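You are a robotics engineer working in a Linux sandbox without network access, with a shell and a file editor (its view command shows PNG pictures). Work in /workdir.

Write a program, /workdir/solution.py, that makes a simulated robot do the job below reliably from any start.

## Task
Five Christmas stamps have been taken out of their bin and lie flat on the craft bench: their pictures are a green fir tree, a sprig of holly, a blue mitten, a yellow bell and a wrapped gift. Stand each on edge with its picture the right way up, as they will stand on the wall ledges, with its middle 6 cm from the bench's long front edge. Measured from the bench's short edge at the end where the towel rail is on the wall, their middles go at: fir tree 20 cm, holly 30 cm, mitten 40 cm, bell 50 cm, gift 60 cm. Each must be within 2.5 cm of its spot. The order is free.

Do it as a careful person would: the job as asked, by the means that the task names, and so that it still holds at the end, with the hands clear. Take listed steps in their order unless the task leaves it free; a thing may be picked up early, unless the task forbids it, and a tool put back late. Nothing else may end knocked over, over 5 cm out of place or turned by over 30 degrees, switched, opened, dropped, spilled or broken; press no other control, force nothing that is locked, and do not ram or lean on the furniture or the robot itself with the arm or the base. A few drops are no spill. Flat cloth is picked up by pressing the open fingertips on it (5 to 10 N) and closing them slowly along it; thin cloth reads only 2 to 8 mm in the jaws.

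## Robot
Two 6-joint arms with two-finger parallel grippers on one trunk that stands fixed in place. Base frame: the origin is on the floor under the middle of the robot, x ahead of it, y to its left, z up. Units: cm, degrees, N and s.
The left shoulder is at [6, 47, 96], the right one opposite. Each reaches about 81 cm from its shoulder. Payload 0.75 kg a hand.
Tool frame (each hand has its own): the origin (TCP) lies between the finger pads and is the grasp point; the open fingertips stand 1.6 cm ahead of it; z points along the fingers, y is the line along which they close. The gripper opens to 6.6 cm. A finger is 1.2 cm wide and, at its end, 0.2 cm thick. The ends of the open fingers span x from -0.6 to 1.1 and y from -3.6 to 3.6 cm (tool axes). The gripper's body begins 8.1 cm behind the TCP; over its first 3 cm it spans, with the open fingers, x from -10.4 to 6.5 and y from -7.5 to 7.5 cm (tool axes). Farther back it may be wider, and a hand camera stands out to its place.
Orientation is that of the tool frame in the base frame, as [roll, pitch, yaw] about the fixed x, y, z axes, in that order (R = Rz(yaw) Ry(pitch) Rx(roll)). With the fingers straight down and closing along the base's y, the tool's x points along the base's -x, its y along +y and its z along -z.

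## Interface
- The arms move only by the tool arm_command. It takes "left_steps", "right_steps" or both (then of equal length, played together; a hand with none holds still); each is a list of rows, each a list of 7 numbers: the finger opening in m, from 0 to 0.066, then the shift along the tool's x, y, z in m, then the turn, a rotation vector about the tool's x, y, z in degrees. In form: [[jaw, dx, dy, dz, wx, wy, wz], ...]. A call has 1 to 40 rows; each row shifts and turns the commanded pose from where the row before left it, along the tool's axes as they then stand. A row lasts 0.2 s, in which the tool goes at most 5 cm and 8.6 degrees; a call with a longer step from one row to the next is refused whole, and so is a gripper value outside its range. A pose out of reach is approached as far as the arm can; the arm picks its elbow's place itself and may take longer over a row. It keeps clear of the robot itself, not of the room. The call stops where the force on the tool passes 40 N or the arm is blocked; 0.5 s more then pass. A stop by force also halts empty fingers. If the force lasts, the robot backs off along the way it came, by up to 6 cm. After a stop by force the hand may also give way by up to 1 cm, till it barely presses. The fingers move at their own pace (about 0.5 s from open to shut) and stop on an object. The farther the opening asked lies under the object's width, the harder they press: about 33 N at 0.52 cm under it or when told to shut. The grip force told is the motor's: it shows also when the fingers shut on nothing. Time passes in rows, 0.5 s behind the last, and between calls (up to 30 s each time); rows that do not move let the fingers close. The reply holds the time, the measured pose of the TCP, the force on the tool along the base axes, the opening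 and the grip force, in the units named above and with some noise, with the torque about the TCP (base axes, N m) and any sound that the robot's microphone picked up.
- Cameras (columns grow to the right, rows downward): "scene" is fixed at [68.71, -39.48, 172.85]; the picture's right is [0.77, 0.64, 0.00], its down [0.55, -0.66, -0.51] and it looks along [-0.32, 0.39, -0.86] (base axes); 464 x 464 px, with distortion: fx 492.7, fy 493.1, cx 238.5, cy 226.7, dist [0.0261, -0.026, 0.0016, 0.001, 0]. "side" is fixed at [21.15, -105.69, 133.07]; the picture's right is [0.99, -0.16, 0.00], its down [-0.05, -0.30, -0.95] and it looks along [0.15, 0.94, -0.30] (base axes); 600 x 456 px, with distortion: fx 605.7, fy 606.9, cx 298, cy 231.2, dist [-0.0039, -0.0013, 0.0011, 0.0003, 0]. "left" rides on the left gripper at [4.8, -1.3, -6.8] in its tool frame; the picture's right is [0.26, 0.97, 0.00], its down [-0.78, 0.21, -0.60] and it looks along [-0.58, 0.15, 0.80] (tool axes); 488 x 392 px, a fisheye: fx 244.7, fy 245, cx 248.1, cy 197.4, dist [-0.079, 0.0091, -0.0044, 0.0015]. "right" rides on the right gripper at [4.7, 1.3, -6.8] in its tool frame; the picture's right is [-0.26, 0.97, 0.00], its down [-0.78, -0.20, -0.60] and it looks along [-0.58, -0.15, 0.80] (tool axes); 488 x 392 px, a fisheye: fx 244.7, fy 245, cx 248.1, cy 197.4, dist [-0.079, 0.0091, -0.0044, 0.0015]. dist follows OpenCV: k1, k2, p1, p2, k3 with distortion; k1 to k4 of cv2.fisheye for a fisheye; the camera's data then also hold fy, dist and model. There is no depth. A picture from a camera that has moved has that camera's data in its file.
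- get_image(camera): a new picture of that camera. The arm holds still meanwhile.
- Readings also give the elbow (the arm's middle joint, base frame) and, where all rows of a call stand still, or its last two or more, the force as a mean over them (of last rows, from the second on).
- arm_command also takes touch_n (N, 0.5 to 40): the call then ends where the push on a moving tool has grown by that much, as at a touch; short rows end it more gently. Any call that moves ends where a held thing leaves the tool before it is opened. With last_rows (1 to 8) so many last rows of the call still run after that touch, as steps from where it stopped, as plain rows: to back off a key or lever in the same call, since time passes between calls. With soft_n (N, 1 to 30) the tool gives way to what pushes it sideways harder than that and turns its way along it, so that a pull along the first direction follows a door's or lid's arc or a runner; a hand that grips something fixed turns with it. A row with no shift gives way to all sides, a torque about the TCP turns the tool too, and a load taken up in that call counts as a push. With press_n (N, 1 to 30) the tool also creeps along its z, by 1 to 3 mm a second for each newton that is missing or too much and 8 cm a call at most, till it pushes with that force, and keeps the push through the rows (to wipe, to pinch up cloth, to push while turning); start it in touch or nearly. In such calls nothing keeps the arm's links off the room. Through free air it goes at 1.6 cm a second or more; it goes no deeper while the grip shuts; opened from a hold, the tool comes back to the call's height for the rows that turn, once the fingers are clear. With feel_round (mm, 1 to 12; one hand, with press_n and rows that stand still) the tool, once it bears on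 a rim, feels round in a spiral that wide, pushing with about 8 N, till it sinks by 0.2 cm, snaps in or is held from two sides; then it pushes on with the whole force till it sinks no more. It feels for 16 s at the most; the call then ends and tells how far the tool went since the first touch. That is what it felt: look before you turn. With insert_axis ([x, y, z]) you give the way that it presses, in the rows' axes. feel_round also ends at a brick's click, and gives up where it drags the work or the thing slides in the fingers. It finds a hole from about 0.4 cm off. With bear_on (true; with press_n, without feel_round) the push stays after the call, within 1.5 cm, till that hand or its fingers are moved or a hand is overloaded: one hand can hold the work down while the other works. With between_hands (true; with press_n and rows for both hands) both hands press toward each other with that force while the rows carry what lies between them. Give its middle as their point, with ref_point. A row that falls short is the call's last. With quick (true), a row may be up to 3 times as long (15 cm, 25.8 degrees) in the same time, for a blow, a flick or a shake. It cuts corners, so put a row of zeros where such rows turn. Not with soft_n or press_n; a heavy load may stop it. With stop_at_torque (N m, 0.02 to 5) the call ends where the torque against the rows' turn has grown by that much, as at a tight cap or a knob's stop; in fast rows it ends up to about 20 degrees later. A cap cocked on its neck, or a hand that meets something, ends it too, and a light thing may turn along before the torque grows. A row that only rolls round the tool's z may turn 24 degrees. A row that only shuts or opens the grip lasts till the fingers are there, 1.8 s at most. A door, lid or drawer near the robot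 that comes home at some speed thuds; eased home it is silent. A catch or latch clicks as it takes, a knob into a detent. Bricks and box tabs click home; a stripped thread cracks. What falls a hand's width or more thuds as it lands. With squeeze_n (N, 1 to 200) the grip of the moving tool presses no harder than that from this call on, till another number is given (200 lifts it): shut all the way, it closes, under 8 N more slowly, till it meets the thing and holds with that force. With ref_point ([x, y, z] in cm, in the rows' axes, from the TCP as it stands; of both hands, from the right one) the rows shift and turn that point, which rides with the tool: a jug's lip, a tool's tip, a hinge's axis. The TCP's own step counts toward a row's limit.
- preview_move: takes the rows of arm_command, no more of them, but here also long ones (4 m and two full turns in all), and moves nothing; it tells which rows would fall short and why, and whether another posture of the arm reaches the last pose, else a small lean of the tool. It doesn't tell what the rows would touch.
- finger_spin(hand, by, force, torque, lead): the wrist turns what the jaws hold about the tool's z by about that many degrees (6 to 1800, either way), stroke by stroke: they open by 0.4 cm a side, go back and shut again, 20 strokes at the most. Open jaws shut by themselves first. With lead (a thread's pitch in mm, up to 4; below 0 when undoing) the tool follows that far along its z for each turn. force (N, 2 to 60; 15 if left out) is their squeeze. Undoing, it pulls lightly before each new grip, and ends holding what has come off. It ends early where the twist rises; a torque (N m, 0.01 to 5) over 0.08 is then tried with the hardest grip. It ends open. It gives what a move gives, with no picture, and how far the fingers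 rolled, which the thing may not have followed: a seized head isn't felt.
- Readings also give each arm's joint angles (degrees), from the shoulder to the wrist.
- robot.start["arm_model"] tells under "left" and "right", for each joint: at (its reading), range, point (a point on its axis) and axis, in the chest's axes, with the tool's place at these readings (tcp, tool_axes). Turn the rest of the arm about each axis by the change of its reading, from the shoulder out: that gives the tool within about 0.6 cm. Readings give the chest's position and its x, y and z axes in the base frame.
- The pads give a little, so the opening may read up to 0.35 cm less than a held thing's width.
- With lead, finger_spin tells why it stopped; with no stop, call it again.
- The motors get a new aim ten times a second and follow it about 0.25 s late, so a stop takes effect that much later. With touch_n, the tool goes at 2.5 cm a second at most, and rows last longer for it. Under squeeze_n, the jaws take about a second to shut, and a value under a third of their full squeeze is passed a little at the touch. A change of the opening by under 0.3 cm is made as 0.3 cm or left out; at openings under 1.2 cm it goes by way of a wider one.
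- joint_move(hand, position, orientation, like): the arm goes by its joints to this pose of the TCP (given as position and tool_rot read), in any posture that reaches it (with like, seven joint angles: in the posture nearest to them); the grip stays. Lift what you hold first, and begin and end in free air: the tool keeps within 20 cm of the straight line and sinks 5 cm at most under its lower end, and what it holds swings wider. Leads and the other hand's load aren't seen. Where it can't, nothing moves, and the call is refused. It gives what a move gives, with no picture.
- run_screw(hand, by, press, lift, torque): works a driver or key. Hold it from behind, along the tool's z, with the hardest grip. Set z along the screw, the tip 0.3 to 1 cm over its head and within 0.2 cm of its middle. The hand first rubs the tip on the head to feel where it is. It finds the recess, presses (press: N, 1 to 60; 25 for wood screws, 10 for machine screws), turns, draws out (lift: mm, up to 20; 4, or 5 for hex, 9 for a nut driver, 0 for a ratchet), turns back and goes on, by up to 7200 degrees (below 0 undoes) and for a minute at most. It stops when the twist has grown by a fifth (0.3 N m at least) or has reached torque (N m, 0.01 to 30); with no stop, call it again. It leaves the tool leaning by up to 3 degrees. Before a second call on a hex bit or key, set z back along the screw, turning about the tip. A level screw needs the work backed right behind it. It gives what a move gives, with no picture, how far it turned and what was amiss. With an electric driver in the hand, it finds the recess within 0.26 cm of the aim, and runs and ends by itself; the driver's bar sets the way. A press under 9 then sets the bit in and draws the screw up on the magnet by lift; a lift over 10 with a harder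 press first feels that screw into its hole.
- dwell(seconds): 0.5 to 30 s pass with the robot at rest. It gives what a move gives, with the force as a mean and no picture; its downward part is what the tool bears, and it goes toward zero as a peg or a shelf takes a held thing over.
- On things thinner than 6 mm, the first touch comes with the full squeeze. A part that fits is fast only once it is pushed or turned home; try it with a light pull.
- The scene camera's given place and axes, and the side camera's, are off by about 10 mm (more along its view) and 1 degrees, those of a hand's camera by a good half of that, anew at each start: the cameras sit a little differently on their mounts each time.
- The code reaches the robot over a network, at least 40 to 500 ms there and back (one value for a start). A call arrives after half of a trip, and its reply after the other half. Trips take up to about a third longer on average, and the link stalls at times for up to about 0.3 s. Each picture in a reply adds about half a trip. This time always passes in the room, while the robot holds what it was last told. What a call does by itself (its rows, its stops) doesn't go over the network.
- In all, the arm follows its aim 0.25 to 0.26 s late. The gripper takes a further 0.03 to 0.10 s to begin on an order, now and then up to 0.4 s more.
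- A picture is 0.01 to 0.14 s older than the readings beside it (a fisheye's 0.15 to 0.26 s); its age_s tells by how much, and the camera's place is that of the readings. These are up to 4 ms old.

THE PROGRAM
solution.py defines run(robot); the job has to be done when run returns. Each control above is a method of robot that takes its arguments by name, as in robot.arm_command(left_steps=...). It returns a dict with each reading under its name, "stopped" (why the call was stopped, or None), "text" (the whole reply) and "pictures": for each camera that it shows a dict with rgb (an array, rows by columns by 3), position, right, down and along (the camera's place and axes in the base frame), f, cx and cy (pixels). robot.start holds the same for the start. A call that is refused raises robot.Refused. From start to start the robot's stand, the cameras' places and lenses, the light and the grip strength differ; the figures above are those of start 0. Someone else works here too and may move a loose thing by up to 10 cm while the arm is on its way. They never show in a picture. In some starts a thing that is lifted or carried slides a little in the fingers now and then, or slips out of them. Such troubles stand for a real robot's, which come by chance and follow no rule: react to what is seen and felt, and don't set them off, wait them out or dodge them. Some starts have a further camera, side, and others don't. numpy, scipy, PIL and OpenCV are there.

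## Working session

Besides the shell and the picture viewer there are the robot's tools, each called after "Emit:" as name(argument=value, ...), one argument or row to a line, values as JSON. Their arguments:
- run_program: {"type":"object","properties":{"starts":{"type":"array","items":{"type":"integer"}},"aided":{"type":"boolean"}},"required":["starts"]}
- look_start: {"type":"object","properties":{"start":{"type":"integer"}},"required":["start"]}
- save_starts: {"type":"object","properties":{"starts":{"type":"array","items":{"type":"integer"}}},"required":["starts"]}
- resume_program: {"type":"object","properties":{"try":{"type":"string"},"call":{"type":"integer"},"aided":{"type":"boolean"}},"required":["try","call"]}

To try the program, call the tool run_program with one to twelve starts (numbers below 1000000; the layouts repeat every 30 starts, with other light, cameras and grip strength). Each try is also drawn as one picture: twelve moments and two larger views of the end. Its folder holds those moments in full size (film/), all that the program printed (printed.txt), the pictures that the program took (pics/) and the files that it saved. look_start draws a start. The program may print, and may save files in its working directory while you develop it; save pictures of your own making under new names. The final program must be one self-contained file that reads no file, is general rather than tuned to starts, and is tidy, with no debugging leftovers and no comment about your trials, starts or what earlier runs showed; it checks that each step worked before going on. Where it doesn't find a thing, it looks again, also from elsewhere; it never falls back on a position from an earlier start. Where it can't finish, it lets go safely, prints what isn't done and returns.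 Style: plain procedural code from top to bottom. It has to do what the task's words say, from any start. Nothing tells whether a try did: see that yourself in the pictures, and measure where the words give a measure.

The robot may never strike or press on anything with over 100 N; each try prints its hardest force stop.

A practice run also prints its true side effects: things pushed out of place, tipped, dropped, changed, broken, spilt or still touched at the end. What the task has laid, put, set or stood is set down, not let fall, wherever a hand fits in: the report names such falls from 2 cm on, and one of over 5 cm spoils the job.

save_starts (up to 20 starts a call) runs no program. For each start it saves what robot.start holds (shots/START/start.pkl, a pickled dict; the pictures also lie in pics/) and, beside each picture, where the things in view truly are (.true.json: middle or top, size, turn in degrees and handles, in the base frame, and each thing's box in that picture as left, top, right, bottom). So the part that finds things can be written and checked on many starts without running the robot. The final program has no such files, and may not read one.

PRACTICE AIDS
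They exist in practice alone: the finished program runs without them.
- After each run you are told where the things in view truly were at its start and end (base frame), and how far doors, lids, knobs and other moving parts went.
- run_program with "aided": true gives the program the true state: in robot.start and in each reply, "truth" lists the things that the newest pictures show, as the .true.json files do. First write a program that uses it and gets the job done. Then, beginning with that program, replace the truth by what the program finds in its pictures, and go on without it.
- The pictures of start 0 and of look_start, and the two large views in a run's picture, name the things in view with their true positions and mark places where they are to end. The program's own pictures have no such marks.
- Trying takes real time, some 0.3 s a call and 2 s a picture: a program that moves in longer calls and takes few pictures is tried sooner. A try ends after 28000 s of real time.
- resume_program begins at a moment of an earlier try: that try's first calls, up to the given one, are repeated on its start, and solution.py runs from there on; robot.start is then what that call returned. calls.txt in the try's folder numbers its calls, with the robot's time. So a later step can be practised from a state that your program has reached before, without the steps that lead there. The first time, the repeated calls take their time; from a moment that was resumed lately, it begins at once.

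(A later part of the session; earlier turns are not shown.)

Emit:
run_program(
  starts=[7,8,9,10,11,12,13,14,15,16],
  aided=true,
)

```text
start 7: the program ran to its end; ended at 445 s after 166 calls; force stops 0; side effects: none; picture: runs/011_start7/film.png
truly, at the start (base frame, cm): fir stamp middle [45.6, 8.1, 87.2], turned -86.0 degrees; holly stamp middle [45.0, 19.0, 87.2], turned -86.0 degrees; mitten stamp middle [47.1, -13.9, 87.2], turned -86.0 degrees; bell stamp middle [46.2, -2.9, 87.2], turned -86.0 degrees; gift stamp middle [47.6, -24.9, 87.2], turned -86.0 degrees; stamp brush middle [58.1, -16.2, 87.7], turned -78.0 degrees; leaf stamp middle [59.2, -32.1, 87.2], turned -76.0 degrees; small card middle [59.2, 5.4, 86.1], turned 2.0 degrees; button stamp middle [72.3, -18.8, 87.6], turned 12.0 degrees; thanks stamp middle [73.3, -10.2, 87.6], turned 7.0 degrees
truly, at the end (base frame, cm): fir stamp middle [31.4, 19.8, 89.6], turned -87.0 degrees; holly stamp middle [32.0, 10.1, 88.7], turned -87.0 degrees; mitten stamp middle [32.5, 0.2, 88.7], turned -86.0 degrees; bell stamp middle [33.2, -9.7, 88.5], turned -86.0 degrees; gift stamp middle [33.8, -19.6, 88.4], turned -86.0 degrees; stamp brush middle [58.1, -16.2, 87.7], turned -78.0 degrees; crumpled paper middle [53.4, 34.5, 87.8], turned -86.0 degrees; leaf stamp middle [59.2, -32.1, 87.2], turned -76.0 degrees; small card middle [59.2, 5.4, 86.1], turned 2.0 degrees
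truly, parts that move: embossing plate turns from -1 (shut) to 98 (open) degrees: -1 at the start, -1 to -1 on the way, -1 at the end; press bed slides from 0 (shut) to 200 (open) mm: 0 at the start, 0 to 0 on the way, 0 at the end; top paper cabinet drawer slides from 0 (shut) to 605 (open) mm: 0 at the start, 0 to 0 on the way, 0 at the end; press crank turns from 0 (shut) to 1440 (open) degrees: 0 at the start, 0 to 0 on the way, 0 at the end; second paper cabinet drawer slides from 0 (shut) to 605 (open) mm: 0 at the start, 0 to 0 on the way, 0 at the end; press roller turns from 0 (shut) to 360 (open) degrees: 0 at the start, 0 to 0 on the way, 0 at the end; sprung roller bearing slides from 0 (shut) to 3 (open) mm: -0 at the start, -0 to -0 on the way, -0 at the end
[166] All five stamps stand on their spots.

start 8: the program ran to its end; ended at 374 s after 151 calls; force stops 0; side effects: none; picture: runs/011_start8/film.png
truly, at the start (base frame, cm): fir stamp middle [45.3, -4.0, 87.2], turned -95.0 degrees; craft bench top [56.7, -77.3, 86.0], turned -95.0 degrees; holly stamp middle [46.4, 6.9, 87.2], turned -95.0 degrees; mitten stamp middle [43.5, -25.9, 87.2], turned -95.0 degrees; bell stamp middle [44.3, -15.0, 87.2], turned -95.0 degrees; gift stamp middle [42.2, -36.9, 87.2], turned -95.0 degrees; stamp brush middle [54.0, -29.9, 87.7], turned -87.0 degrees; small card middle [58.4, -8.7, 86.1], turned -7.0 degrees; leaf stamp middle [52.5, -45.8, 87.2], turned -85.0 degrees
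truly, at the end (base frame, cm): fir stamp middle [33.2, 9.6, 89.6], turned -95.0 degrees; craft bench top [56.7, -77.3, 86.0], turned -95.0 degrees; holly stamp middle [32.3, -0.5, 88.7], turned -95.0 degrees; mitten stamp middle [31.2, -9.9, 88.7], turned -93.0 degrees; bell stamp middle [30.5, -19.9, 88.5], turned -94.0 degrees; gift stamp middle [29.4, -29.8, 88.4], turned -94.0 degrees; stamp brush middle [54.0, -29.9, 87.7], turned -87.0 degrees; crumpled paper middle [57.1, 20.9, 87.8], turned -95.0 degrees; leaf stamp middle [52.5, -45.8, 87.2], turned -85.0 degrees; small card middle [58.4, -8.7, 86.1], turned -7.0 degrees
truly, parts that move: embossing plate turns from -1 (shut) to 98 (open) degrees: -1 at the start, -1 to -1 on the way, -1 at the end; press bed slides from 0 (shut) to 200 (open) mm: 0 at the start, 0 to 0 on the way, 0 at the end; top paper cabinet drawer slides from 0 (shut) to 605 (open) mm: 0 at the start, 0 to 0 on the way, 0 at the end; second paper cabinet drawer slides from 0 (shut) to 605 (open) mm: 0 at the start, 0 to 0 on the way, 0 at the end; press crank turns from 0 (shut) to 1440 (open) degrees: 0 at the start, 0 to 0 on the way, 0 at the end; press roller turns from 0 (shut) to 360 (open) degrees: 0 at the start, 0 to 0 on the way, 0 at the end; third paper cabinet drawer slides from 0 (shut) to 605 (open) mm: 0 at the start, 0 to 0 on the way, 0 at the end
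[151] All five stamps stand on their spots.

start 9: the program ran to its end; ended at 429 s after 176 calls; force stops 0; side effects: none; picture: runs/011_start9/film.png
truly, at the start (base frame, cm): fir stamp middle [44.6, 0.8, 87.2], turned -85.0 degrees; craft bench top [68.5, -69.4, 86.0], turned -85.0 degrees; holly stamp middle [43.8, 11.8, 87.2], turned -85.0 degrees; mitten stamp middle [46.6, -21.1, 87.2], turned -85.0 degrees; bell stamp middle [45.5, -10.1, 87.2], turned -85.0 degrees; gift stamp middle [47.2, -32.1, 87.2], turned -85.0 degrees; stamp brush middle [57.6, -23.1, 87.7], turned -77.0 degrees; leaf stamp middle [59.0, -39.1, 87.2], turned -75.0 degrees; small card middle [58.3, -1.5, 86.1], turned 3.0 degrees; crumpled paper middle [51.9, 27.4, 87.8], turned -85.0 degrees; button stamp middle [71.8, -25.4, 87.6], turned 13.0 degrees; thanks stamp middle [72.6, -16.9, 87.6], turned 8.0 degrees; embossing plate middle [63.8, 18.5, 90.3], turned to -1.0 degrees (shut -1.0, open 98.0); daisy stamp middle [70.0, -39.2, 87.2], turned -80.0 degrees; press bed middle [64.6, 18.6, 89.5], slid to 0.0 (shut 0.0, open 20.0); greeting stamp middle [61.1, -53.0, 87.2], turned -89.0 degrees
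truly, at the end (base frame, cm): fir stamp middle [30.2, 12.3, 89.6], turned -85.0 degrees; craft bench top [68.5, -69.4, 86.0], turned -85.0 degrees; holly stamp middle [31.1, 2.4, 88.7], turned -86.0 degrees; mitten stamp middle [31.7, -7.4, 88.7], turned -85.0 degrees; bell stamp middle [32.5, -17.2, 88.5], turned -85.0 degrees; gift stamp middle [33.4, -26.9, 88.4], turned -82.0 degrees; stamp brush middle [57.6, -23.1, 87.7], turned -77.0 degrees; crumpled paper middle [51.9, 27.4, 87.8], turned -85.0 degrees; leaf stamp middle [59.0, -39.1, 87.2], turned -75.0 degrees; small card middle [58.3, -1.5, 86.1], turned 3.0 degrees
truly, parts that move: embossing plate turns from -1 (shut) to 98 (open) degrees: -1 at the start, -1 to -1 on the way, -1 at the end; press bed slides from 0 (shut) to 200 (open) mm: 0 at the start, 0 to 0 on the way, 0 at the end; press crank turns from 0 (shut) to 1440 (open) degrees: 0 at the start, 0 to 0 on the way, 0 at the end; press roller turns from 0 (shut) to 360 (open) degrees: 0 at the start, 0 to 0 on the way, 0 at the end; top paper cabinet drawer slides from 0 (shut) to 605 (open) mm: 0 at the start, 0 to 0 on the way, 0 at the end; second paper cabinet drawer slides from 0 (shut) to 605 (open) mm: 0 at the start, 0 to 0 on the way, 0 at the end; third paper cabinet drawer slides from 0 (shut) to 605 (open) mm: 0 at the start, 0 to 0 on the way, 0 at the end; sprung roller bearing slides from 0 (shut) to 3 (open) mm: -0 at the start, -0 to -0 on the way, -0 at the end
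[176] All five stamps stand on their spots.

start 10: the program ran to its end; ended at 409 s after 157 calls; force stops 0; side effects: none; picture: runs/011_start10/film.png
truly, at the start (base frame, cm): fir stamp middle [45.2, 8.8, 87.2], turned -92.0 degrees; holly stamp middle [45.6, 19.8, 87.2], turned -92.0 degrees; mitten stamp middle [44.6, -13.2, 87.2], turned -92.0 degrees; bell stamp middle [44.7, -2.2, 87.2], turned -92.0 degrees; gift stamp middle [43.9, -24.2, 87.2], turned -92.0 degrees; stamp brush middle [55.3, -16.6, 87.7], turned -84.0 degrees; leaf stamp middle [54.8, -32.5, 87.2], turned -82.0 degrees; small card middle [58.4, 4.9, 86.1], turned -4.0 degrees; crumpled paper middle [55.4, 34.3, 87.8], turned -92.0 degrees; button stamp middle [69.2, -20.5, 87.6], turned 6.0 degrees; daisy stamp middle [65.7, -33.9, 87.2], turned -87.0 degrees; greeting stamp middle [55.3, -46.6, 87.2], turned -96.0 degrees; embossing plate middle [66.2, 24.1, 90.3], turned to -1.0 degrees (shut -1.0, open 98.0); press bed middle [67.0, 24.1, 89.5], slid to 0.0 (shut 0.0, open 20.0); thanks stamp middle [70.9, -12.0, 87.6], turned 1.0 degrees; top paper cabinet drawer middle [59.5, 18.8, 75.6], slid to 0.0 (shut 0.0, open 60.5)
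truly, at the end (base frame, cm): fir stamp middle [32.1, 21.8, 89.6], turned -92.0 degrees; holly stamp middle [31.7, 11.7, 88.7], turned -92.0 degrees; mitten stamp middle [31.4, 2.2, 88.7], turned -92.0 degrees; bell stamp middle [31.1, -7.8, 88.5], turned -91.0 degrees; gift stamp middle [30.6, -17.8, 88.4], turned -91.0 degrees; stamp brush middle [55.3, -16.6, 87.7], turned -84.0 degrees; crumpled paper middle [55.4, 34.3, 87.8], turned -92.0 degrees; leaf stamp middle [54.8, -32.5, 87.2], turned -82.0 degrees; small card middle [58.4, 4.9, 86.1], turned -4.0 degrees
truly, parts that move: embossing plate turns from -1 (shut) to 98 (open) degrees: -1 at the start, -1 to -1 on the way, -1 at the end; press bed slides from 0 (shut) to 200 (open) mm: 0 at the start, 0 to 0 on the way, 0 at the end; top paper cabinet drawer slides from 0 (shut) to 605 (open) mm: 0 at the start, 0 to 0 on the way, 0 at the end; press crank turns from 0 (shut) to 1440 (open) degrees: 0 at the start, 0 to 0 on the way, 0 at the end; second paper cabinet drawer slides from 0 (shut) to 605 (open) mm: 0 at the start, 0 to 0 on the way, 0 at the end; press roller turns from 0 (shut) to 360 (open) degrees: 0 at the start, 0 to 0 on the way, 0 at the end
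[157] All five stamps stand on their spots.

start 11: the program ran to its end; ended at 377 s after 144 calls; force stops 0; side effects: none; picture: runs/011_start11/film.png
truly, at the start (base frame, cm): fir stamp middle [41.8, 5.7, 87.2], turned -87.0 degrees; holly stamp middle [41.4, 16.7, 87.2], turned -87.0 degrees; mitten stamp middle [43.0, -16.3, 87.2], turned -87.0 degrees; bell stamp middle [42.3, -5.3, 87.2], turned -87.0 degrees; gift stamp middle [43.2, -27.3, 87.2], turned -87.0 degrees; small card middle [55.4, 2.8, 86.1], turned 1.0 degrees; crumpled paper middle [50.1, 32.0, 87.8], turned -87.0 degrees; stamp brush middle [53.9, -18.8, 87.7], turned -79.0 degrees; embossing plate middle [61.6, 22.6, 90.3], turned to -1.0 degrees (shut -1.0, open 98.0); press bed middle [62.4, 22.7, 89.5], slid to 0.0 (shut 0.0, open 20.0); leaf stamp middle [54.7, -34.8, 87.2], turned -77.0 degrees; press crank middle [73.4, 13.2, 96.6], turned to 0.0 degrees (shut 0.0, open 1440.0); small card middle [69.0, 1.5, 86.1], turned -84.0 degrees; press roller middle [72.9, 23.2, 91.7], turned to 0.0 degrees (shut 0.0, open 360.0); second paper cabinet drawer middle [54.9, 16.8, 65.8], slid to 0.0 (shut 0.0, open 60.5); button stamp middle [68.1, -21.6, 87.6], turned 11.0 degrees
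truly, at the end (base frame, cm): fir stamp middle [27.6, 17.6, 89.6], turned -87.0 degrees; holly stamp middle [28.0, 7.8, 88.7], turned -87.0 degrees; mitten stamp middle [28.5, -1.9, 88.7], turned -86.0 degrees; bell stamp middle [29.1, -11.8, 88.5], turned -86.0 degrees; gift stamp middle [29.7, -21.8, 88.4], turned -86.0 degrees; stamp brush middle [53.9, -18.8, 87.7], turned -79.0 degrees; crumpled paper middle [50.1, 32.0, 87.8], turned -87.0 degrees; leaf stamp middle [54.7, -34.8, 87.2], turned -77.0 degrees; small card middle [55.4, 2.8, 86.1], turned 1.0 degrees
truly, parts that move: embossing plate turns from -1 (shut) to 98 (open) degrees: -1 at the start, -1 to -1 on the way, -1 at the end; press bed slides from 0 (shut) to 200 (open) mm: 0 at the start, 0 to 0 on the way, 0 at the end; press crank turns from 0 (shut) to 1440 (open) degrees: 0 at the start, 0 to 0 on the way, 0 at the end; press roller turns from 0 (shut) to 360 (open) degrees: 0 at the start, 0 to 0 on the way, 0 at the end; second paper cabinet drawer slides from 0 (shut) to 605 (open) mm: 0 at the start, 0 to 0 on the way, 0 at the end; top paper cabinet drawer slides from 0 (shut) to 605 (open) mm: 0 at the start, 0 to 0 on the way, 0 at the end
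[144] All five stamps stand on their spots.

start 12: the program ran to its end; ended at 411 s after 164 calls; force stops 0; side effects: none; picture: runs/011_start12/film.png
truly, at the start (base frame, cm): fir stamp middle [45.3, -0.4, 87.2], turned -89.0 degrees; holly stamp middle [45.3, 10.6, 87.2], turned -89.0 degrees; mitten stamp middle [45.8, -22.3, 87.2], turned -89.0 degrees; bell stamp middle [45.4, -11.4, 87.2], turned -89.0 degrees; gift stamp middle [45.7, -33.4, 87.2], turned -89.0 degrees; stamp brush middle [56.6, -25.2, 87.7], turned -81.0 degrees; crumpled paper middle [54.4, 25.7, 87.8], turned -89.0 degrees; small card middle [58.8, -3.6, 86.1], turned -1.0 degrees; embossing plate middle [65.6, 16.0, 90.3], turned to -1.0 degrees (shut -1.0, open 98.0); leaf stamp middle [56.9, -41.2, 87.2], turned -79.0 degrees; press bed middle [66.5, 16.0, 89.5], slid to 0.0 (shut 0.0, open 20.0); top paper cabinet drawer middle [59.2, 10.4, 75.6], slid to 0.0 (shut 0.0, open 60.5)
truly, at the end (base frame, cm): fir stamp middle [31.5, 12.1, 89.6], turned -89.0 degrees; holly stamp middle [31.8, 2.1, 88.7], turned -89.0 degrees; mitten stamp middle [31.7, -7.2, 88.7], turned -86.0 degrees; bell stamp middle [32.1, -17.5, 88.5], turned -89.0 degrees; gift stamp middle [32.2, -27.4, 88.4], turned -89.0 degrees; stamp brush middle [56.6, -25.2, 87.7], turned -81.0 degrees; crumpled paper middle [54.4, 25.7, 87.8], turned -89.0 degrees; leaf stamp middle [56.9, -41.2, 87.2], turned -79.0 degrees; small card middle [58.8, -3.6, 86.1], turned -1.0 degrees
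truly, parts that move: embossing plate turns from -1 (shut) to 98 (open) degrees: -1 at the start, -1 to -1 on the way, -1 at the end; press bed slides from 0 (shut) to 200 (open) mm: 0 at the start, 0 to 0 on the way, 0 at the end; top paper cabinet drawer slides from 0 (shut) to 605 (open) mm: 0 at the start, 0 to 0 on the way, 0 at the end; press crank turns from 0 (shut) to 1440 (open) degrees: 0 at the start, 0 to 0 on the way, 0 at the end; second paper cabinet drawer slides from 0 (shut) to 605 (open) mm: 0 at the start, 0 to 0 on the way, 0 at the end; press roller turns from 0 (shut) to 360 (open) degrees: 0 at the start, 0 to 0 on the way, 0 at the end; third paper cabinet drawer slides from 0 (shut) to 605 (open) mm: 0 at the start, 0 to 0 on the way, 0 at the end
[164] All five stamps stand on their spots.

start 13: the program ran to its end; ended at 414 s after 147 calls; force stops 0; side effects: none; picture: runs/011_start13/film.png
truly, at the start (base frame, cm): fir stamp middle [44.3, 8.5, 87.2], turned -94.0 degrees; holly stamp middle [45.2, 19.4, 87.2], turned -94.0 degrees; mitten stamp middle [42.9, -13.5, 87.2], turned -94.0 degrees; bell stamp middle [43.5, -2.5, 87.2], turned -94.0 degrees; gift stamp middle [41.9, -24.5, 87.2], turned -94.0 degrees; stamp brush middle [53.5, -17.2, 87.7], turned -86.0 degrees; leaf stamp middle [52.4, -33.2, 87.2], turned -84.0 degrees; small card middle [57.5, 4.1, 86.1], turned -6.0 degrees; button stamp middle [67.2, -21.7, 87.6], turned 4.0 degrees; crumpled paper middle [55.5, 33.6, 87.8], turned -94.0 degrees; daisy stamp middle [63.3, -34.9, 87.2], turned -89.0 degrees; thanks stamp middle [69.3, -13.3, 87.6], turned -1.0 degrees; greeting stamp middle [52.5, -47.2, 87.2], turned -98.0 degrees
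truly, at the end (base frame, cm): fir stamp middle [31.5, 21.9, 89.6], turned -93.0 degrees; holly stamp middle [30.8, 11.9, 88.7], turned -95.0 degrees; mitten stamp middle [30.2, 2.5, 88.7], turned -92.0 degrees; bell stamp middle [29.5, -7.6, 88.5], turned -93.0 degrees; gift stamp middle [28.9, -17.4, 88.4], turned -92.0 degrees; stamp brush middle [53.5, -17.2, 87.7], turned -86.0 degrees; crumpled paper middle [55.5, 33.6, 87.8], turned -94.0 degrees; leaf stamp middle [52.4, -33.2, 87.2], turned -84.0 degrees; small card middle [57.5, 4.1, 86.1], turned -6.0 degrees
truly, parts that move: embossing plate turns from -1 (shut) to 98 (open) degrees: -1 at the start, -1 to -1 on the way, -1 at the end; press bed slides from 0 (shut) to 200 (open) mm: 0 at the start, 0 to 0 on the way, 0 at the end; top paper cabinet drawer slides from 0 (shut) to 605 (open) mm: 0 at the start, 0 to 0 on the way, 0 at the end; press crank turns from 0 (shut) to 1440 (open) degrees: 0 at the start, 0 to 0 on the way, 0 at the end; second paper cabinet drawer slides from 0 (shut) to 605 (open) mm: 0 at the start, 0 to 0 on the way, 0 at the end; press roller turns from 0 (shut) to 360 (open) degrees: 0 at the start, 0 to 0 on the way, 0 at the end
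[147] All five stamps stand on their spots.

start 14: the program ran to its end; ended at 400 s after 157 calls; force stops 0; side effects: none; picture: runs/011_start14/film.png
truly, at the start (base frame, cm): fir stamp middle [43.8, 1.1, 87.2], turned -90.0 degrees; craft bench top [62.1, -70.8, 86.0], turned -90.0 degrees; holly stamp middle [43.8, 12.1, 87.2], turned -90.0 degrees; mitten stamp middle [44.0, -20.9, 87.2], turned -90.0 degrees; bell stamp middle [43.7, -9.9, 87.2], turned -90.0 degrees; gift stamp middle [43.7, -31.9, 87.2], turned -90.0 degrees; stamp brush middle [54.8, -23.9, 87.7], turned -82.0 degrees; leaf stamp middle [54.9, -39.9, 87.2], turned -80.0 degrees; small card middle [57.2, -2.3, 86.1], turned -2.0 degrees; button stamp middle [68.8, -27.3, 87.6], turned 8.0 degrees; daisy stamp middle [65.9, -40.8, 87.2], turned -85.0 degrees; thanks stamp middle [70.3, -18.8, 87.6], turned 3.0 degrees; crumpled paper middle [53.1, 27.0, 87.8], turned -90.0 degrees; greeting stamp middle [56.0, -53.9, 87.2], turned -94.0 degrees; embossing plate middle [64.2, 17.2, 90.3], turned to -1.0 degrees (shut -1.0, open 98.0); press bed middle [65.1, 17.2, 89.5], slid to 0.0 (shut 0.0, open 20.0)
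truly, at the end (base frame, cm): fir stamp middle [30.2, 13.5, 89.6], turned -90.0 degrees; craft bench top [62.1, -70.8, 86.0], turned -90.0 degrees; holly stamp middle [30.3, 3.6, 88.7], turned -90.0 degrees; mitten stamp middle [30.2, -6.0, 88.7], turned -88.0 degrees; bell stamp middle [30.3, -16.2, 88.5], turned -89.0 degrees; gift stamp middle [30.3, -26.0, 88.4], turned -89.0 degrees; stamp brush middle [54.8, -23.9, 87.7], turned -82.0 degrees; crumpled paper middle [53.1, 27.0, 87.8], turned -90.0 degrees; leaf stamp middle [54.9, -39.9, 87.2], turned -80.0 degrees; small card middle [57.2, -2.3, 86.1], turned -2.0 degrees
truly, parts that move: embossing plate turns from -1 (shut) to 98 (open) degrees: -1 at the start, -1 to -1 on the way, -1 at the end; press bed slides from 0 (shut) to 200 (open) mm: 0 at the start, 0 to 0 on the way, 0 at the end; press crank turns from 0 (shut) to 1440 (open) degrees: 0 at the start, 0 to 0 on the way, 0 at the end; top paper cabinet drawer slides from 0 (shut) to 605 (open) mm: 0 at the start, 0 to 0 on the way, 0 at the end; second paper cabinet drawer slides from 0 (shut) to 605 (open) mm: 0 at the start, 0 to 0 on the way, 0 at the end; third paper cabinet drawer slides from 0 (shut) to 605 (open) mm: 0 at the start, 0 to 0 on the way, 0 at the end; press roller turns from 0 (shut) to 360 (open) degrees: 0 at the start, 0 to 0 on the way, 0 at the end; sprung roller bearing slides from 0 (shut) to 3 (open) mm: -0 at the start, -0 to -0 on the way, -0 at the end
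[157] All five stamps stand on their spots.

start 15: the program ran to its end; ended at 776 s after 334 calls; force stops 0; side effects: none; picture: runs/011_start15/film.png
truly, at the start (base frame, cm): fir stamp middle [46.5, 10.4, 87.2], turned -84.0 degrees; holly stamp middle [45.4, 21.4, 87.2], turned -84.0 degrees; mitten stamp middle [48.8, -11.4, 87.2], turned -84.0 degrees; bell stamp middle [47.5, -0.5, 87.2], turned -84.0 degrees; gift stamp middle [49.6, -22.4, 87.2], turned -84.0 degrees; stamp brush middle [59.9, -13.3, 87.7], turned -76.0 degrees; small card middle [60.1, 8.3, 86.1], turned 4.0 degrees; crumpled paper middle [53.2, 37.1, 87.8], turned -84.0 degrees; leaf stamp middle [61.5, -29.2, 87.2], turned -74.0 degrees; embossing plate middle [65.3, 28.5, 90.3], turned to -1.0 degrees (shut -1.0, open 98.0); press bed middle [66.1, 28.5, 89.5], slid to 0.0 (shut 0.0, open 20.0); top paper cabinet drawer middle [59.3, 22.3, 75.6], slid to 0.0 (shut 0.0, open 60.5); button stamp middle [74.1, -15.4, 87.6], turned 14.0 degrees
truly, at the end (base frame, cm): fir stamp middle [46.5, 10.4, 87.2], turned -84.0 degrees; holly stamp middle [45.4, 21.4, 87.2], turned -84.0 degrees; mitten stamp middle [48.8, -11.4, 87.2], turned -84.0 degrees; bell stamp middle [34.5, -7.5, 88.5], turned -83.0 degrees; gift stamp middle [49.6, -22.4, 87.2], turned -84.0 degrees; stamp brush middle [59.9, -13.3, 87.7], turned -76.0 degrees; leaf stamp middle [61.5, -29.2, 87.2], turned -74.0 degrees; daisy stamp middle [72.5, -29.1, 87.2], turned -79.0 degrees; button stamp middle [74.1, -15.4, 87.6], turned 14.0 degrees; star stamp middle [73.6, -39.0, 87.2], turned -96.0 degrees; thanks stamp middle [74.8, -6.8, 87.6], turned 9.0 degrees; small card middle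 [60.1, 8.3, 86.1], turned 4.0 degrees; crumpled paper middle [53.2, 37.1, 87.8], turned -84.0 degrees; bin lid middle [82.7, -10.5, 93.2], turned 6.0 degrees; stamp bin middle [82.7, -10.5, 89.7], turned 6.0 degrees; joy stamp middle [84.7, -29.3, 87.6], turned -85.0 degrees
truly, parts that move: embossing plate turns from -1 (shut) to 98 (open) degrees: -1 at the start, -1 to -1 on the way, -1 at the end; press bed slides from 0 (shut) to 200 (open) mm: 0 at the start, 0 to 0 on the way, 0 at the end; top paper cabinet drawer slides from 0 (shut) to 605 (open) mm: 0 at the start, 0 to 0 on the way, 0 at the end; second paper cabinet drawer slides from 0 (shut) to 605 (open) mm: 0 at the start, 0 to 0 on the way, 0 at the end; press crank turns from 0 (shut) to 1440 (open) degrees: 0 at the start, 0 to 0 on the way, 0 at the end; press roller turns from 0 (shut) to 360 (open) degrees: 0 at the start, 0 to 0 on the way, 0 at the end
[334] Not on their spots: fir, holly, mitten, gift

start 16: the program ran to its end; ended at 605 s after 207 calls; force stops 0; side effects: none; picture: runs/011_start16/film.png
truly, at the start (base frame, cm): fir stamp middle [49.4, 11.2, 87.2], turned -87.0 degrees; holly stamp middle [48.8, 22.2, 87.2], turned -87.0 degrees; mitten stamp middle [50.8, -10.7, 87.2], turned -87.0 degrees; bell stamp middle [49.9, 0.2, 87.2], turned -87.0 degrees; gift stamp middle [51.1, -21.7, 87.2], turned -87.0 degrees; small card middle [63.0, 8.5, 86.1], turned 1.0 degrees; crumpled paper middle [57.3, 37.6, 87.8], turned -87.0 degrees; stamp brush middle [61.7, -13.1, 87.7], turned -79.0 degrees; embossing plate middle [69.0, 28.4, 90.3], turned to -1.0 degrees (shut -1.0, open 98.0); press bed middle [69.8, 28.4, 89.5], slid to 0.0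 (shut 0.0, open 20.0); top paper cabinet drawer middle [62.8, 22.5, 75.6], slid to 0.0 (shut 0.0, open 60.5)
truly, at the end (base frame, cm): fir stamp middle [35.0, 22.9, 89.6], turned -88.0 degrees; holly stamp middle [35.6, 13.0, 88.7], turned -87.0 degrees; mitten stamp middle [36.1, 3.4, 88.7], turned -87.0 degrees; bell stamp middle [36.8, -6.6, 88.5], turned -86.0 degrees; gift stamp middle [37.4, -16.5, 88.4], turned -87.0 degrees; stamp brush middle [61.7, -13.1, 87.7], turned -79.0 degrees; crumpled paper middle [57.3, 37.6, 87.8], turned -87.0 degrees; leaf stamp middle [62.6, -29.1, 87.2], turned -77.0 degrees; small card middle [63.0, 8.5, 86.1], turned 1.0 degrees
truly, parts that move: embossing plate turns from -1 (shut) to 98 (open) degrees: -1 at the start, -1 to -1 on the way, -1 at the end; press bed slides from 0 (shut) to 200 (open) mm: 0 at the start, 0 to 0 on the way, 0 at the end; top paper cabinet drawer slides from 0 (shut) to 605 (open) mm: 0 at the start, 0 to 0 on the way, 0 at the end; press crank turns from 0 (shut) to 1440 (open) degrees: 0 at the start, 0 to 0 on the way, 0 at the end; second paper cabinet drawer slides from 0 (shut) to 605 (open) mm: 0 at the start, 0 to 0 on the way, 0 at the end; third paper cabinet drawer slides from 0 (shut) to 605 (open) mm: 0 at the start, 0 to 0 on the way, 0 at the end; press roller turns from 0 (shut) to 360 (open) degrees: 0 at the start, 0 to 0 on the way, 0 at the end
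[184] The left arm stopped: stopped in row 11 (left hand): the held thing left the tool; the commanded pose is now the measured one
[184] The holly stamp slipped out of the fingers.
[207] All five stamps stand on their spots.
```

```bash
cd /workdir; ls runs | tail -30; wc -l dev/p*.py dev/debug.py
```

```text
003_start1
004_start2
004_start4
004_start6
005_start2
006_start0
006_start1
006_start3
006_start4
006_start5
006_start6
007_start1
008_start3
009_start3
010_start3
011_start10
011_start11
011_start12
011_start13
011_start14
011_start15
011_start16
011_start7
011_start8
011_start9
  305 dev/p1_base.py
  377 dev/p2_vision.py
  219 dev/p3_motion.py
  313 dev/p4_job.py
  101 dev/debug.py
 1315 total
```

```bash
cd /workdir; cat dev/p4_job.py
```

```text
# ------------------------------------------------------------------------------------ looking around

# Survey poses of a hand: ahead of and out from the stamps' middle, over the bench, lean, yaw inward.
SURVEY = ((-14, 22, 22, 0, 0), (-16, 28, 19, -20, 0), (-12, 14, 16, 10, 25), (-14, 3, 15, 20, -15),
          (-19, 3, 14, 50, 0), (-19, 18, 14, 50, 0))


def first_look(robot):
    """Rough places of the stamps and height of the bench, from the pictures at the start."""
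    views = [fixed_view(picture) for picture in robot.start["pictures"].values()]
    ahead = np.array([50.0, 0.0])
    for level in (85.0, 76.0, 94.0):
        stamps = {}
        for view in views:
            for name in SIZES:
                if name not in stamps and view["model"] != "fisheye":
                    stamp = find_flat(view, name, ahead, level, 42.0)
                    if stamp is not None:
                        stamps[name] = at_height(view, name, stamp, level + 1.2)
        if len(stamps) >= 2:
            return {"level": level, "stamps": stamps, "failed grips": []}
    return {"level": 85.0, "stamps": {}, "failed grips": []}


def survey(robot, arms, world):
    """Look over the bench with both hands; calibrate them and find the stamps and the bench."""
    places = [stamp[:2, 3] for stamp in world["stamps"].values()]
    middle = np.median(places, 0) if places else np.array([50.0, 0.0])
    world["bench"] = pose(position=(*middle, world["level"]))
    views, sightings = [], []
    for shift in (0, 10, -8):
        for hand in arms:
            arm = work_with(robot, arms, world, hand)
            for ahead, out, height, lean, yaw in SURVEY:
                place = (middle[0] + ahead, middle[1] + arm["side"] * out + shift, world["level"] + height)
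                travel(robot, arm, world, within_reach(arm, hand_pose(place, lean, -arm["side"] * yaw)))
                view = look(robot, arm)
                views.append(view)
                arm["calibrated"] = calibrate_mount(arm, [v for v in views if v["hand"] == hand])
                view["pose"] = tool_now(arm) @ arm["mount"]
                mask_fingers(view, arm)
                for name in SIZES:
                    stamp = None
                    if name in world["stamps"]:
                        stamp = find_again(view, name, world["stamps"][name], 12.0)
                    elif lean < 30:
                        stamp = find_flat(view, name, middle, world["level"], 35.0)
                    if stamp is not None:
                        world["stamps"].setdefault(name, stamp)
                        merit, tilted = fit_face(view, name, stamp, True)
                        sightings.append((view, name, inverse(view["pose"]) @ (tilted if merit > 0 else stamp)))
                if sightings:
                    agreeing = calibrate_arms(arms, world, sightings)
        if not sightings:
            continue
        for view, name, seen in sightings:
            note_stamp(world, name, at_height(view, name, view["pose"] @ seen, world["stamps"][name][2, 3]))
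        for view in views:
            view["pose"] = tool_at(arms[view["hand"]], view["joints"]) @ arms[view["hand"]]["mount"]
        bench = find_bench([view for view in views if view["pose"][2, 2] < -0.5], world)
        enough = all(sum(view["hand"] == hand for view, _, _ in agreeing) >= 8 for hand in arms)
        if bench is not None and enough and all(arm["calibrated"] for arm in arms.values()):
            world["bench"] = bench
            return True
    return False


def note_stamp(world, name, stamp):
    """Remember a stamp as resting on the bench where it was just seen."""
    world["stamps"][name] = resting(name, squared_up(stamp[:3, :3]), stamp[:3, 3], world["level"])


def refresh_stamps(view, world, names):
    """Follow those of the stamps whose pictures a view shows clearly, in case they were shifted."""
    for name in names:
        known = world["stamps"][name]
        stamp = find_again(view, name, known, 12.0) if side_seen(view, known) == PICTURE else None
        if stamp is not None and is_legible(view, name, stamp, 4.0):
            note_stamp(world, name, at_height(view, name, stamp, known[2, 3]))


def look_at(robot, arms, world, place, heading, hands):
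    """Look at a place on the bench along a heading with one of the hands; None if none can."""
    tool = hand_pose((*(place[:2] - 4 * turn("z", heading)[:2, 0]), world["level"] + 11), 20, heading)
    tools = {hand: within_reach(arms[hand], tool) for hand in hands}
    costs = {hand: strain(arms[hand], tools[hand]) + gap(tool, tools[hand])[0] for hand in hands}
    hand = min(costs, key=costs.get)
    if not np.isfinite(costs[hand]):
        return None
    arm = work_with(robot, arms, world, hand)
    travel(robot, arm, world, tools[hand])
    return look(robot, arm)


def look_for(robot, arms, world, name, around):
    """Search for a stamp from all sides, first near a place and then along the bench."""
    world["stamps"].pop(name, None)
    for arm in arms.values():
        height = tool_now(arm)[2, 3] - world["level"]
        if height < 10:
            slide(robot, arm, raised(tool_now(arm), 11 - height), 1.0)
    strip = apply(world["bench"], np.array([(14.0, -along, 0.0) for along in (40, 18, 62, 84)]))
    for place in (around, *strip):
        for heading in (0, 60, -60, 140, -140):
            view = look_at(robot, arms, world, place, heading, list(arms))
            stamp = None if view is None else find_anyhow(view, world, name, place, 13.0)
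            if stamp is not None and is_free(world, name, stamp, -0.8):
                note_stamp(world, name, stamp)
                return
    print(f"The {name} stamp is nowhere to be seen.")


def confirm(robot, arms, world, view, name):
    """See how a stamp really rests; search for it if the view does not show it near its place."""
    place = world["stamps"][name][:3, 3]
    stamp = None if view is None else find_anyhow(view, world, name, place, 3.0)
    if stamp is None:
        look_for(robot, arms, world, name, place)
    else:
        note_stamp(world, name, stamp)


def inspect_row(robot, arms, world):
    """Draw both hands back to where they overlook the row, and check every stamp from there."""
    views = []
    for hand, along in (("left", 22.0), ("right", 58.0)):
        tool = world["bench"] @ hand_pose((-4.0, -along, 16.0), 35)
        travel(robot, arms[hand], world, within_reach(arms[hand], tool))
    for arm in arms.values():
        views.append(look(robot, arm))
    unseen = []
    for name, known in list(world["stamps"].items()):
        nearest_first = sorted(views, key=lambda view: gap(view["pose"], known)[0])
        sightings = (find_anyhow(view, world, name, known[:3, 3], 3.0) for view in nearest_first)
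        stamp = next((stamp for stamp in sightings if stamp is not None), None)
        if stamp is None:
            unseen.append(name)
        else:
            note_stamp(world, name, stamp)
    for name in unseen:
        look_for(robot, arms, world, name, world["stamps"][name][:3, 3])


# ------------------------------------------------------------------------------------ handling

def holds(arm, name, grip):
    """Whether the jaws are as far apart as the stamp is wide in this grip."""
    return abs(arm["width"] - np.abs(grip[:3, 1]) @ SIZES[name]) < 0.6


def has_moved(world, name, stamp):
    """Whether a stamp is now known to be so far from that pose that its plan no longer holds."""
    if name not in world["stamps"]:
        return True
    distance, angle = gap(stamp, world["stamps"][name])
    return distance > 2 or angle > 8


def line_up(robot, arms, world, hand, name, grip, hover):
    """Bring the open fingers to hover over a stamp, guided by the camera; tell whether they are."""
    planned = world["stamps"][name]
    arm = work_with(robot, arms, world, hand)
    camera = raised(planned @ grip, hover + 1.0) @ arm["mount"]
    in_sight = facing(name, planned, camera, PICTURE) > 0.25
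    if not in_sight:
        normal = planned[:3, 2]
        heading = np.degrees(np.arctan2(-normal[1], -normal[0])) if abs(normal[2]) < 0.5 else 0.0
        confirm(robot, arms, world, look_at(robot, arms, world, planned[:3, 3], heading, [hand]), name)
        if has_moved(world, name, planned):
            return False
        work_with(robot, arms, world, hand)
    if not travel(robot, arm, world, raised(world["stamps"][name] @ grip, hover + 2.5)):
        return False
    for attempt in range(5):
        if in_sight:
            view = look(robot, arm)
            if attempt == 0:
                refresh_stamps(view, world, other_stamps(world, name))
            stamp = find_again(view, name, world["stamps"][name])
            if stamp is None:
                look_for(robot, arms, world, name, planned[:3, 3])
                return False
            note_stamp(world, name, stamp)
            if has_moved(world, name, planned):
                return False
        above = raised(world["stamps"][name] @ grip, hover)
        off = (inverse(tool_now(arm)) @ above)[:3, 3]
        if attempt and abs(off[1]) < 0.15 and np.linalg.norm(off) < 0.6:
            break
        slide(robot, arm, above)
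    return True


def pick(robot, arms, world, hand, name, grip):
    """Lower the fingers around a stamp and close them; tell whether they hold it."""
    arm, stamp = arms[hand], world["stamps"][name]
    hover = stamp[2, 3] + half_height(name, stamp) + 1.0 - apply(stamp @ grip, finger_points(OPEN))[:, 2].min()
    if not line_up(robot, arms, world, hand, name, grip, hover):
        return False
    tool = world["stamps"][name] @ grip
    for _ in range(2):
        if not slide(robot, arm, tool) or gap(tool_now(arm), tool)[0] < 0.4:
            break
    if gap(tool_now(arm), tool)[0] < 0.8:
        set_jaw(robot, arm, 0.0)
        if holds(arm, name, grip):
            return True
        set_jaw(robot, arm, OPEN)
    print(f"The grip on the {name} stamp failed.")
    world["failed grips"].append(tool)
    look_for(robot, arms, world, name, stamp[:3, 3])
    return False


def held_pose(robot, arm, name, grip, held):
    """The stamp's pose in the tool's frame as the camera sees it now, or None if it is gone."""
    if not holds(arm, name, grip):
        return None
    if facing(name, held, arm["mount"], PICTURE) < 0.3:
        return held
    view, tool = look(robot, arm), tool_now(arm)
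    for swing in (0, -15, 15, -30, 30):
        guess = tool @ pose(turn("y", swing), PADS) @ pose(position=-PADS) @ held
        stamp = find_stamp(view, name, [guess], 2.5, tilts=True)
        if stamp is not None:
            return inverse(tool) @ stamp
    return held


def set_down(robot, arm, tool):
    """Lower a held stamp until the bench keeps the hand from following."""
    for depth in (0.5, 0.9, 1.3, 1.7):
        moved = slide(robot, arm, raised(tool, -depth), 0.4, pressing=True)
        if not moved or tool_now(arm)[2, 3] > tool[2, 3] - depth + 0.25:
            return


def let_go(robot, arm):
    """Open the fingers and draw them back from the stamp along their length, then up."""
    set_jaw(robot, arm, OPEN)
    back = tool_now(arm) @ pose(position=(0, 0, -3.5))
    drive(robot, arm, np.vstack([straight(tool_now(arm), back, 0.5), straight(back, raised(back, 3.0), 1.0)]))


def carry(robot, arms, world, hand, name, grip, target):
    """Lift the gripped stamp, carry it to the target pose, set it down and see how it rests."""
    arm, held = arms[hand], inverse(grip)
    slide(robot, arm, raised(tool_now(arm), 1.5))
    for attempt in range(6):
        last = held
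        held = held_pose(robot, arm, name, grip, held)
        if held is None:
            print(f"The {name} stamp slipped out of the fingers.")
            around = (tool_now(arm) @ last)[:3, 3]
            let_go(robot, arm)
            look_for(robot, arms, world, name, around)
            return
        distance, angle = gap(tool_now(arm) @ held, raised(target, 1.3))
        if distance < 0.9 and angle < 3:
            break
        if attempt == 4 or gap(held, inverse(grip))[1] > 12:
            target = nearest_rest(arm, world, name, inverse(held), target)
        travel(robot, arm, world, raised(target, 1.3) @ inverse(held), name, held)
    set_down(robot, arm, target @ inverse(held))
    note_stamp(world, name, tool_now(arm) @ held)
    let_go(robot, arm)
    confirm(robot, arms, world, look(robot, arm), name)


def next_move(arms, world, current):
    """The stamp to move next with its plan: the one in work, else the farthest from the arms."""
    def distance(name):
        return min(np.linalg.norm(world["stamps"][name][:3, 3] - arm["shoulder"]) for arm in arms.values())

    waiting = [name for name in world["stamps"] if not is_placed(world, name)]
    for name in sorted(waiting, key=lambda name: (name != current, -distance(name))):
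        move = plan(arms, world, name)
        if move is not None:
            return name, move
    return None, None


def stand_stamps(robot, arms, world):
    """Move stamps until an inspection of the row leaves nothing more that can be done."""
    middle = apply(world["bench"], np.array([18.0, -44.0, 0.0]))
    name, inspected = None, False
    for _ in range(MAX_ROUNDS):
        name, move = next_move(arms, world, name)
        if move is not None:
            hand, grip, target = move
            if pick(robot, arms, world, hand, name, grip):
                carry(robot, arms, world, hand, name, grip, target)
        elif inspected:
            return
        else:
            for missing in [name for name in SIZES if name not in world["stamps"]]:
                look_for(robot, arms, world, missing, middle)
            inspect_row(robot, arms, world)
        inspected = move is None
    inspect_row(robot, arms, world)


def run(robot):
    arms = {hand: new_arm(robot.start, hand) for hand in ("right", "left")}
    world = first_look(robot)
    if not survey(robot, arms, world):
        print("Not done: the bench and the stamps could not be made out; no stamp was moved.")
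        return
    stand_stamps(robot, arms, world)
    missing = [name for name in SIZES if not is_placed(world, name)]
    print("Not on their spots: " + ", ".join(missing) if missing else "All five stamps stand on their spots.")
```

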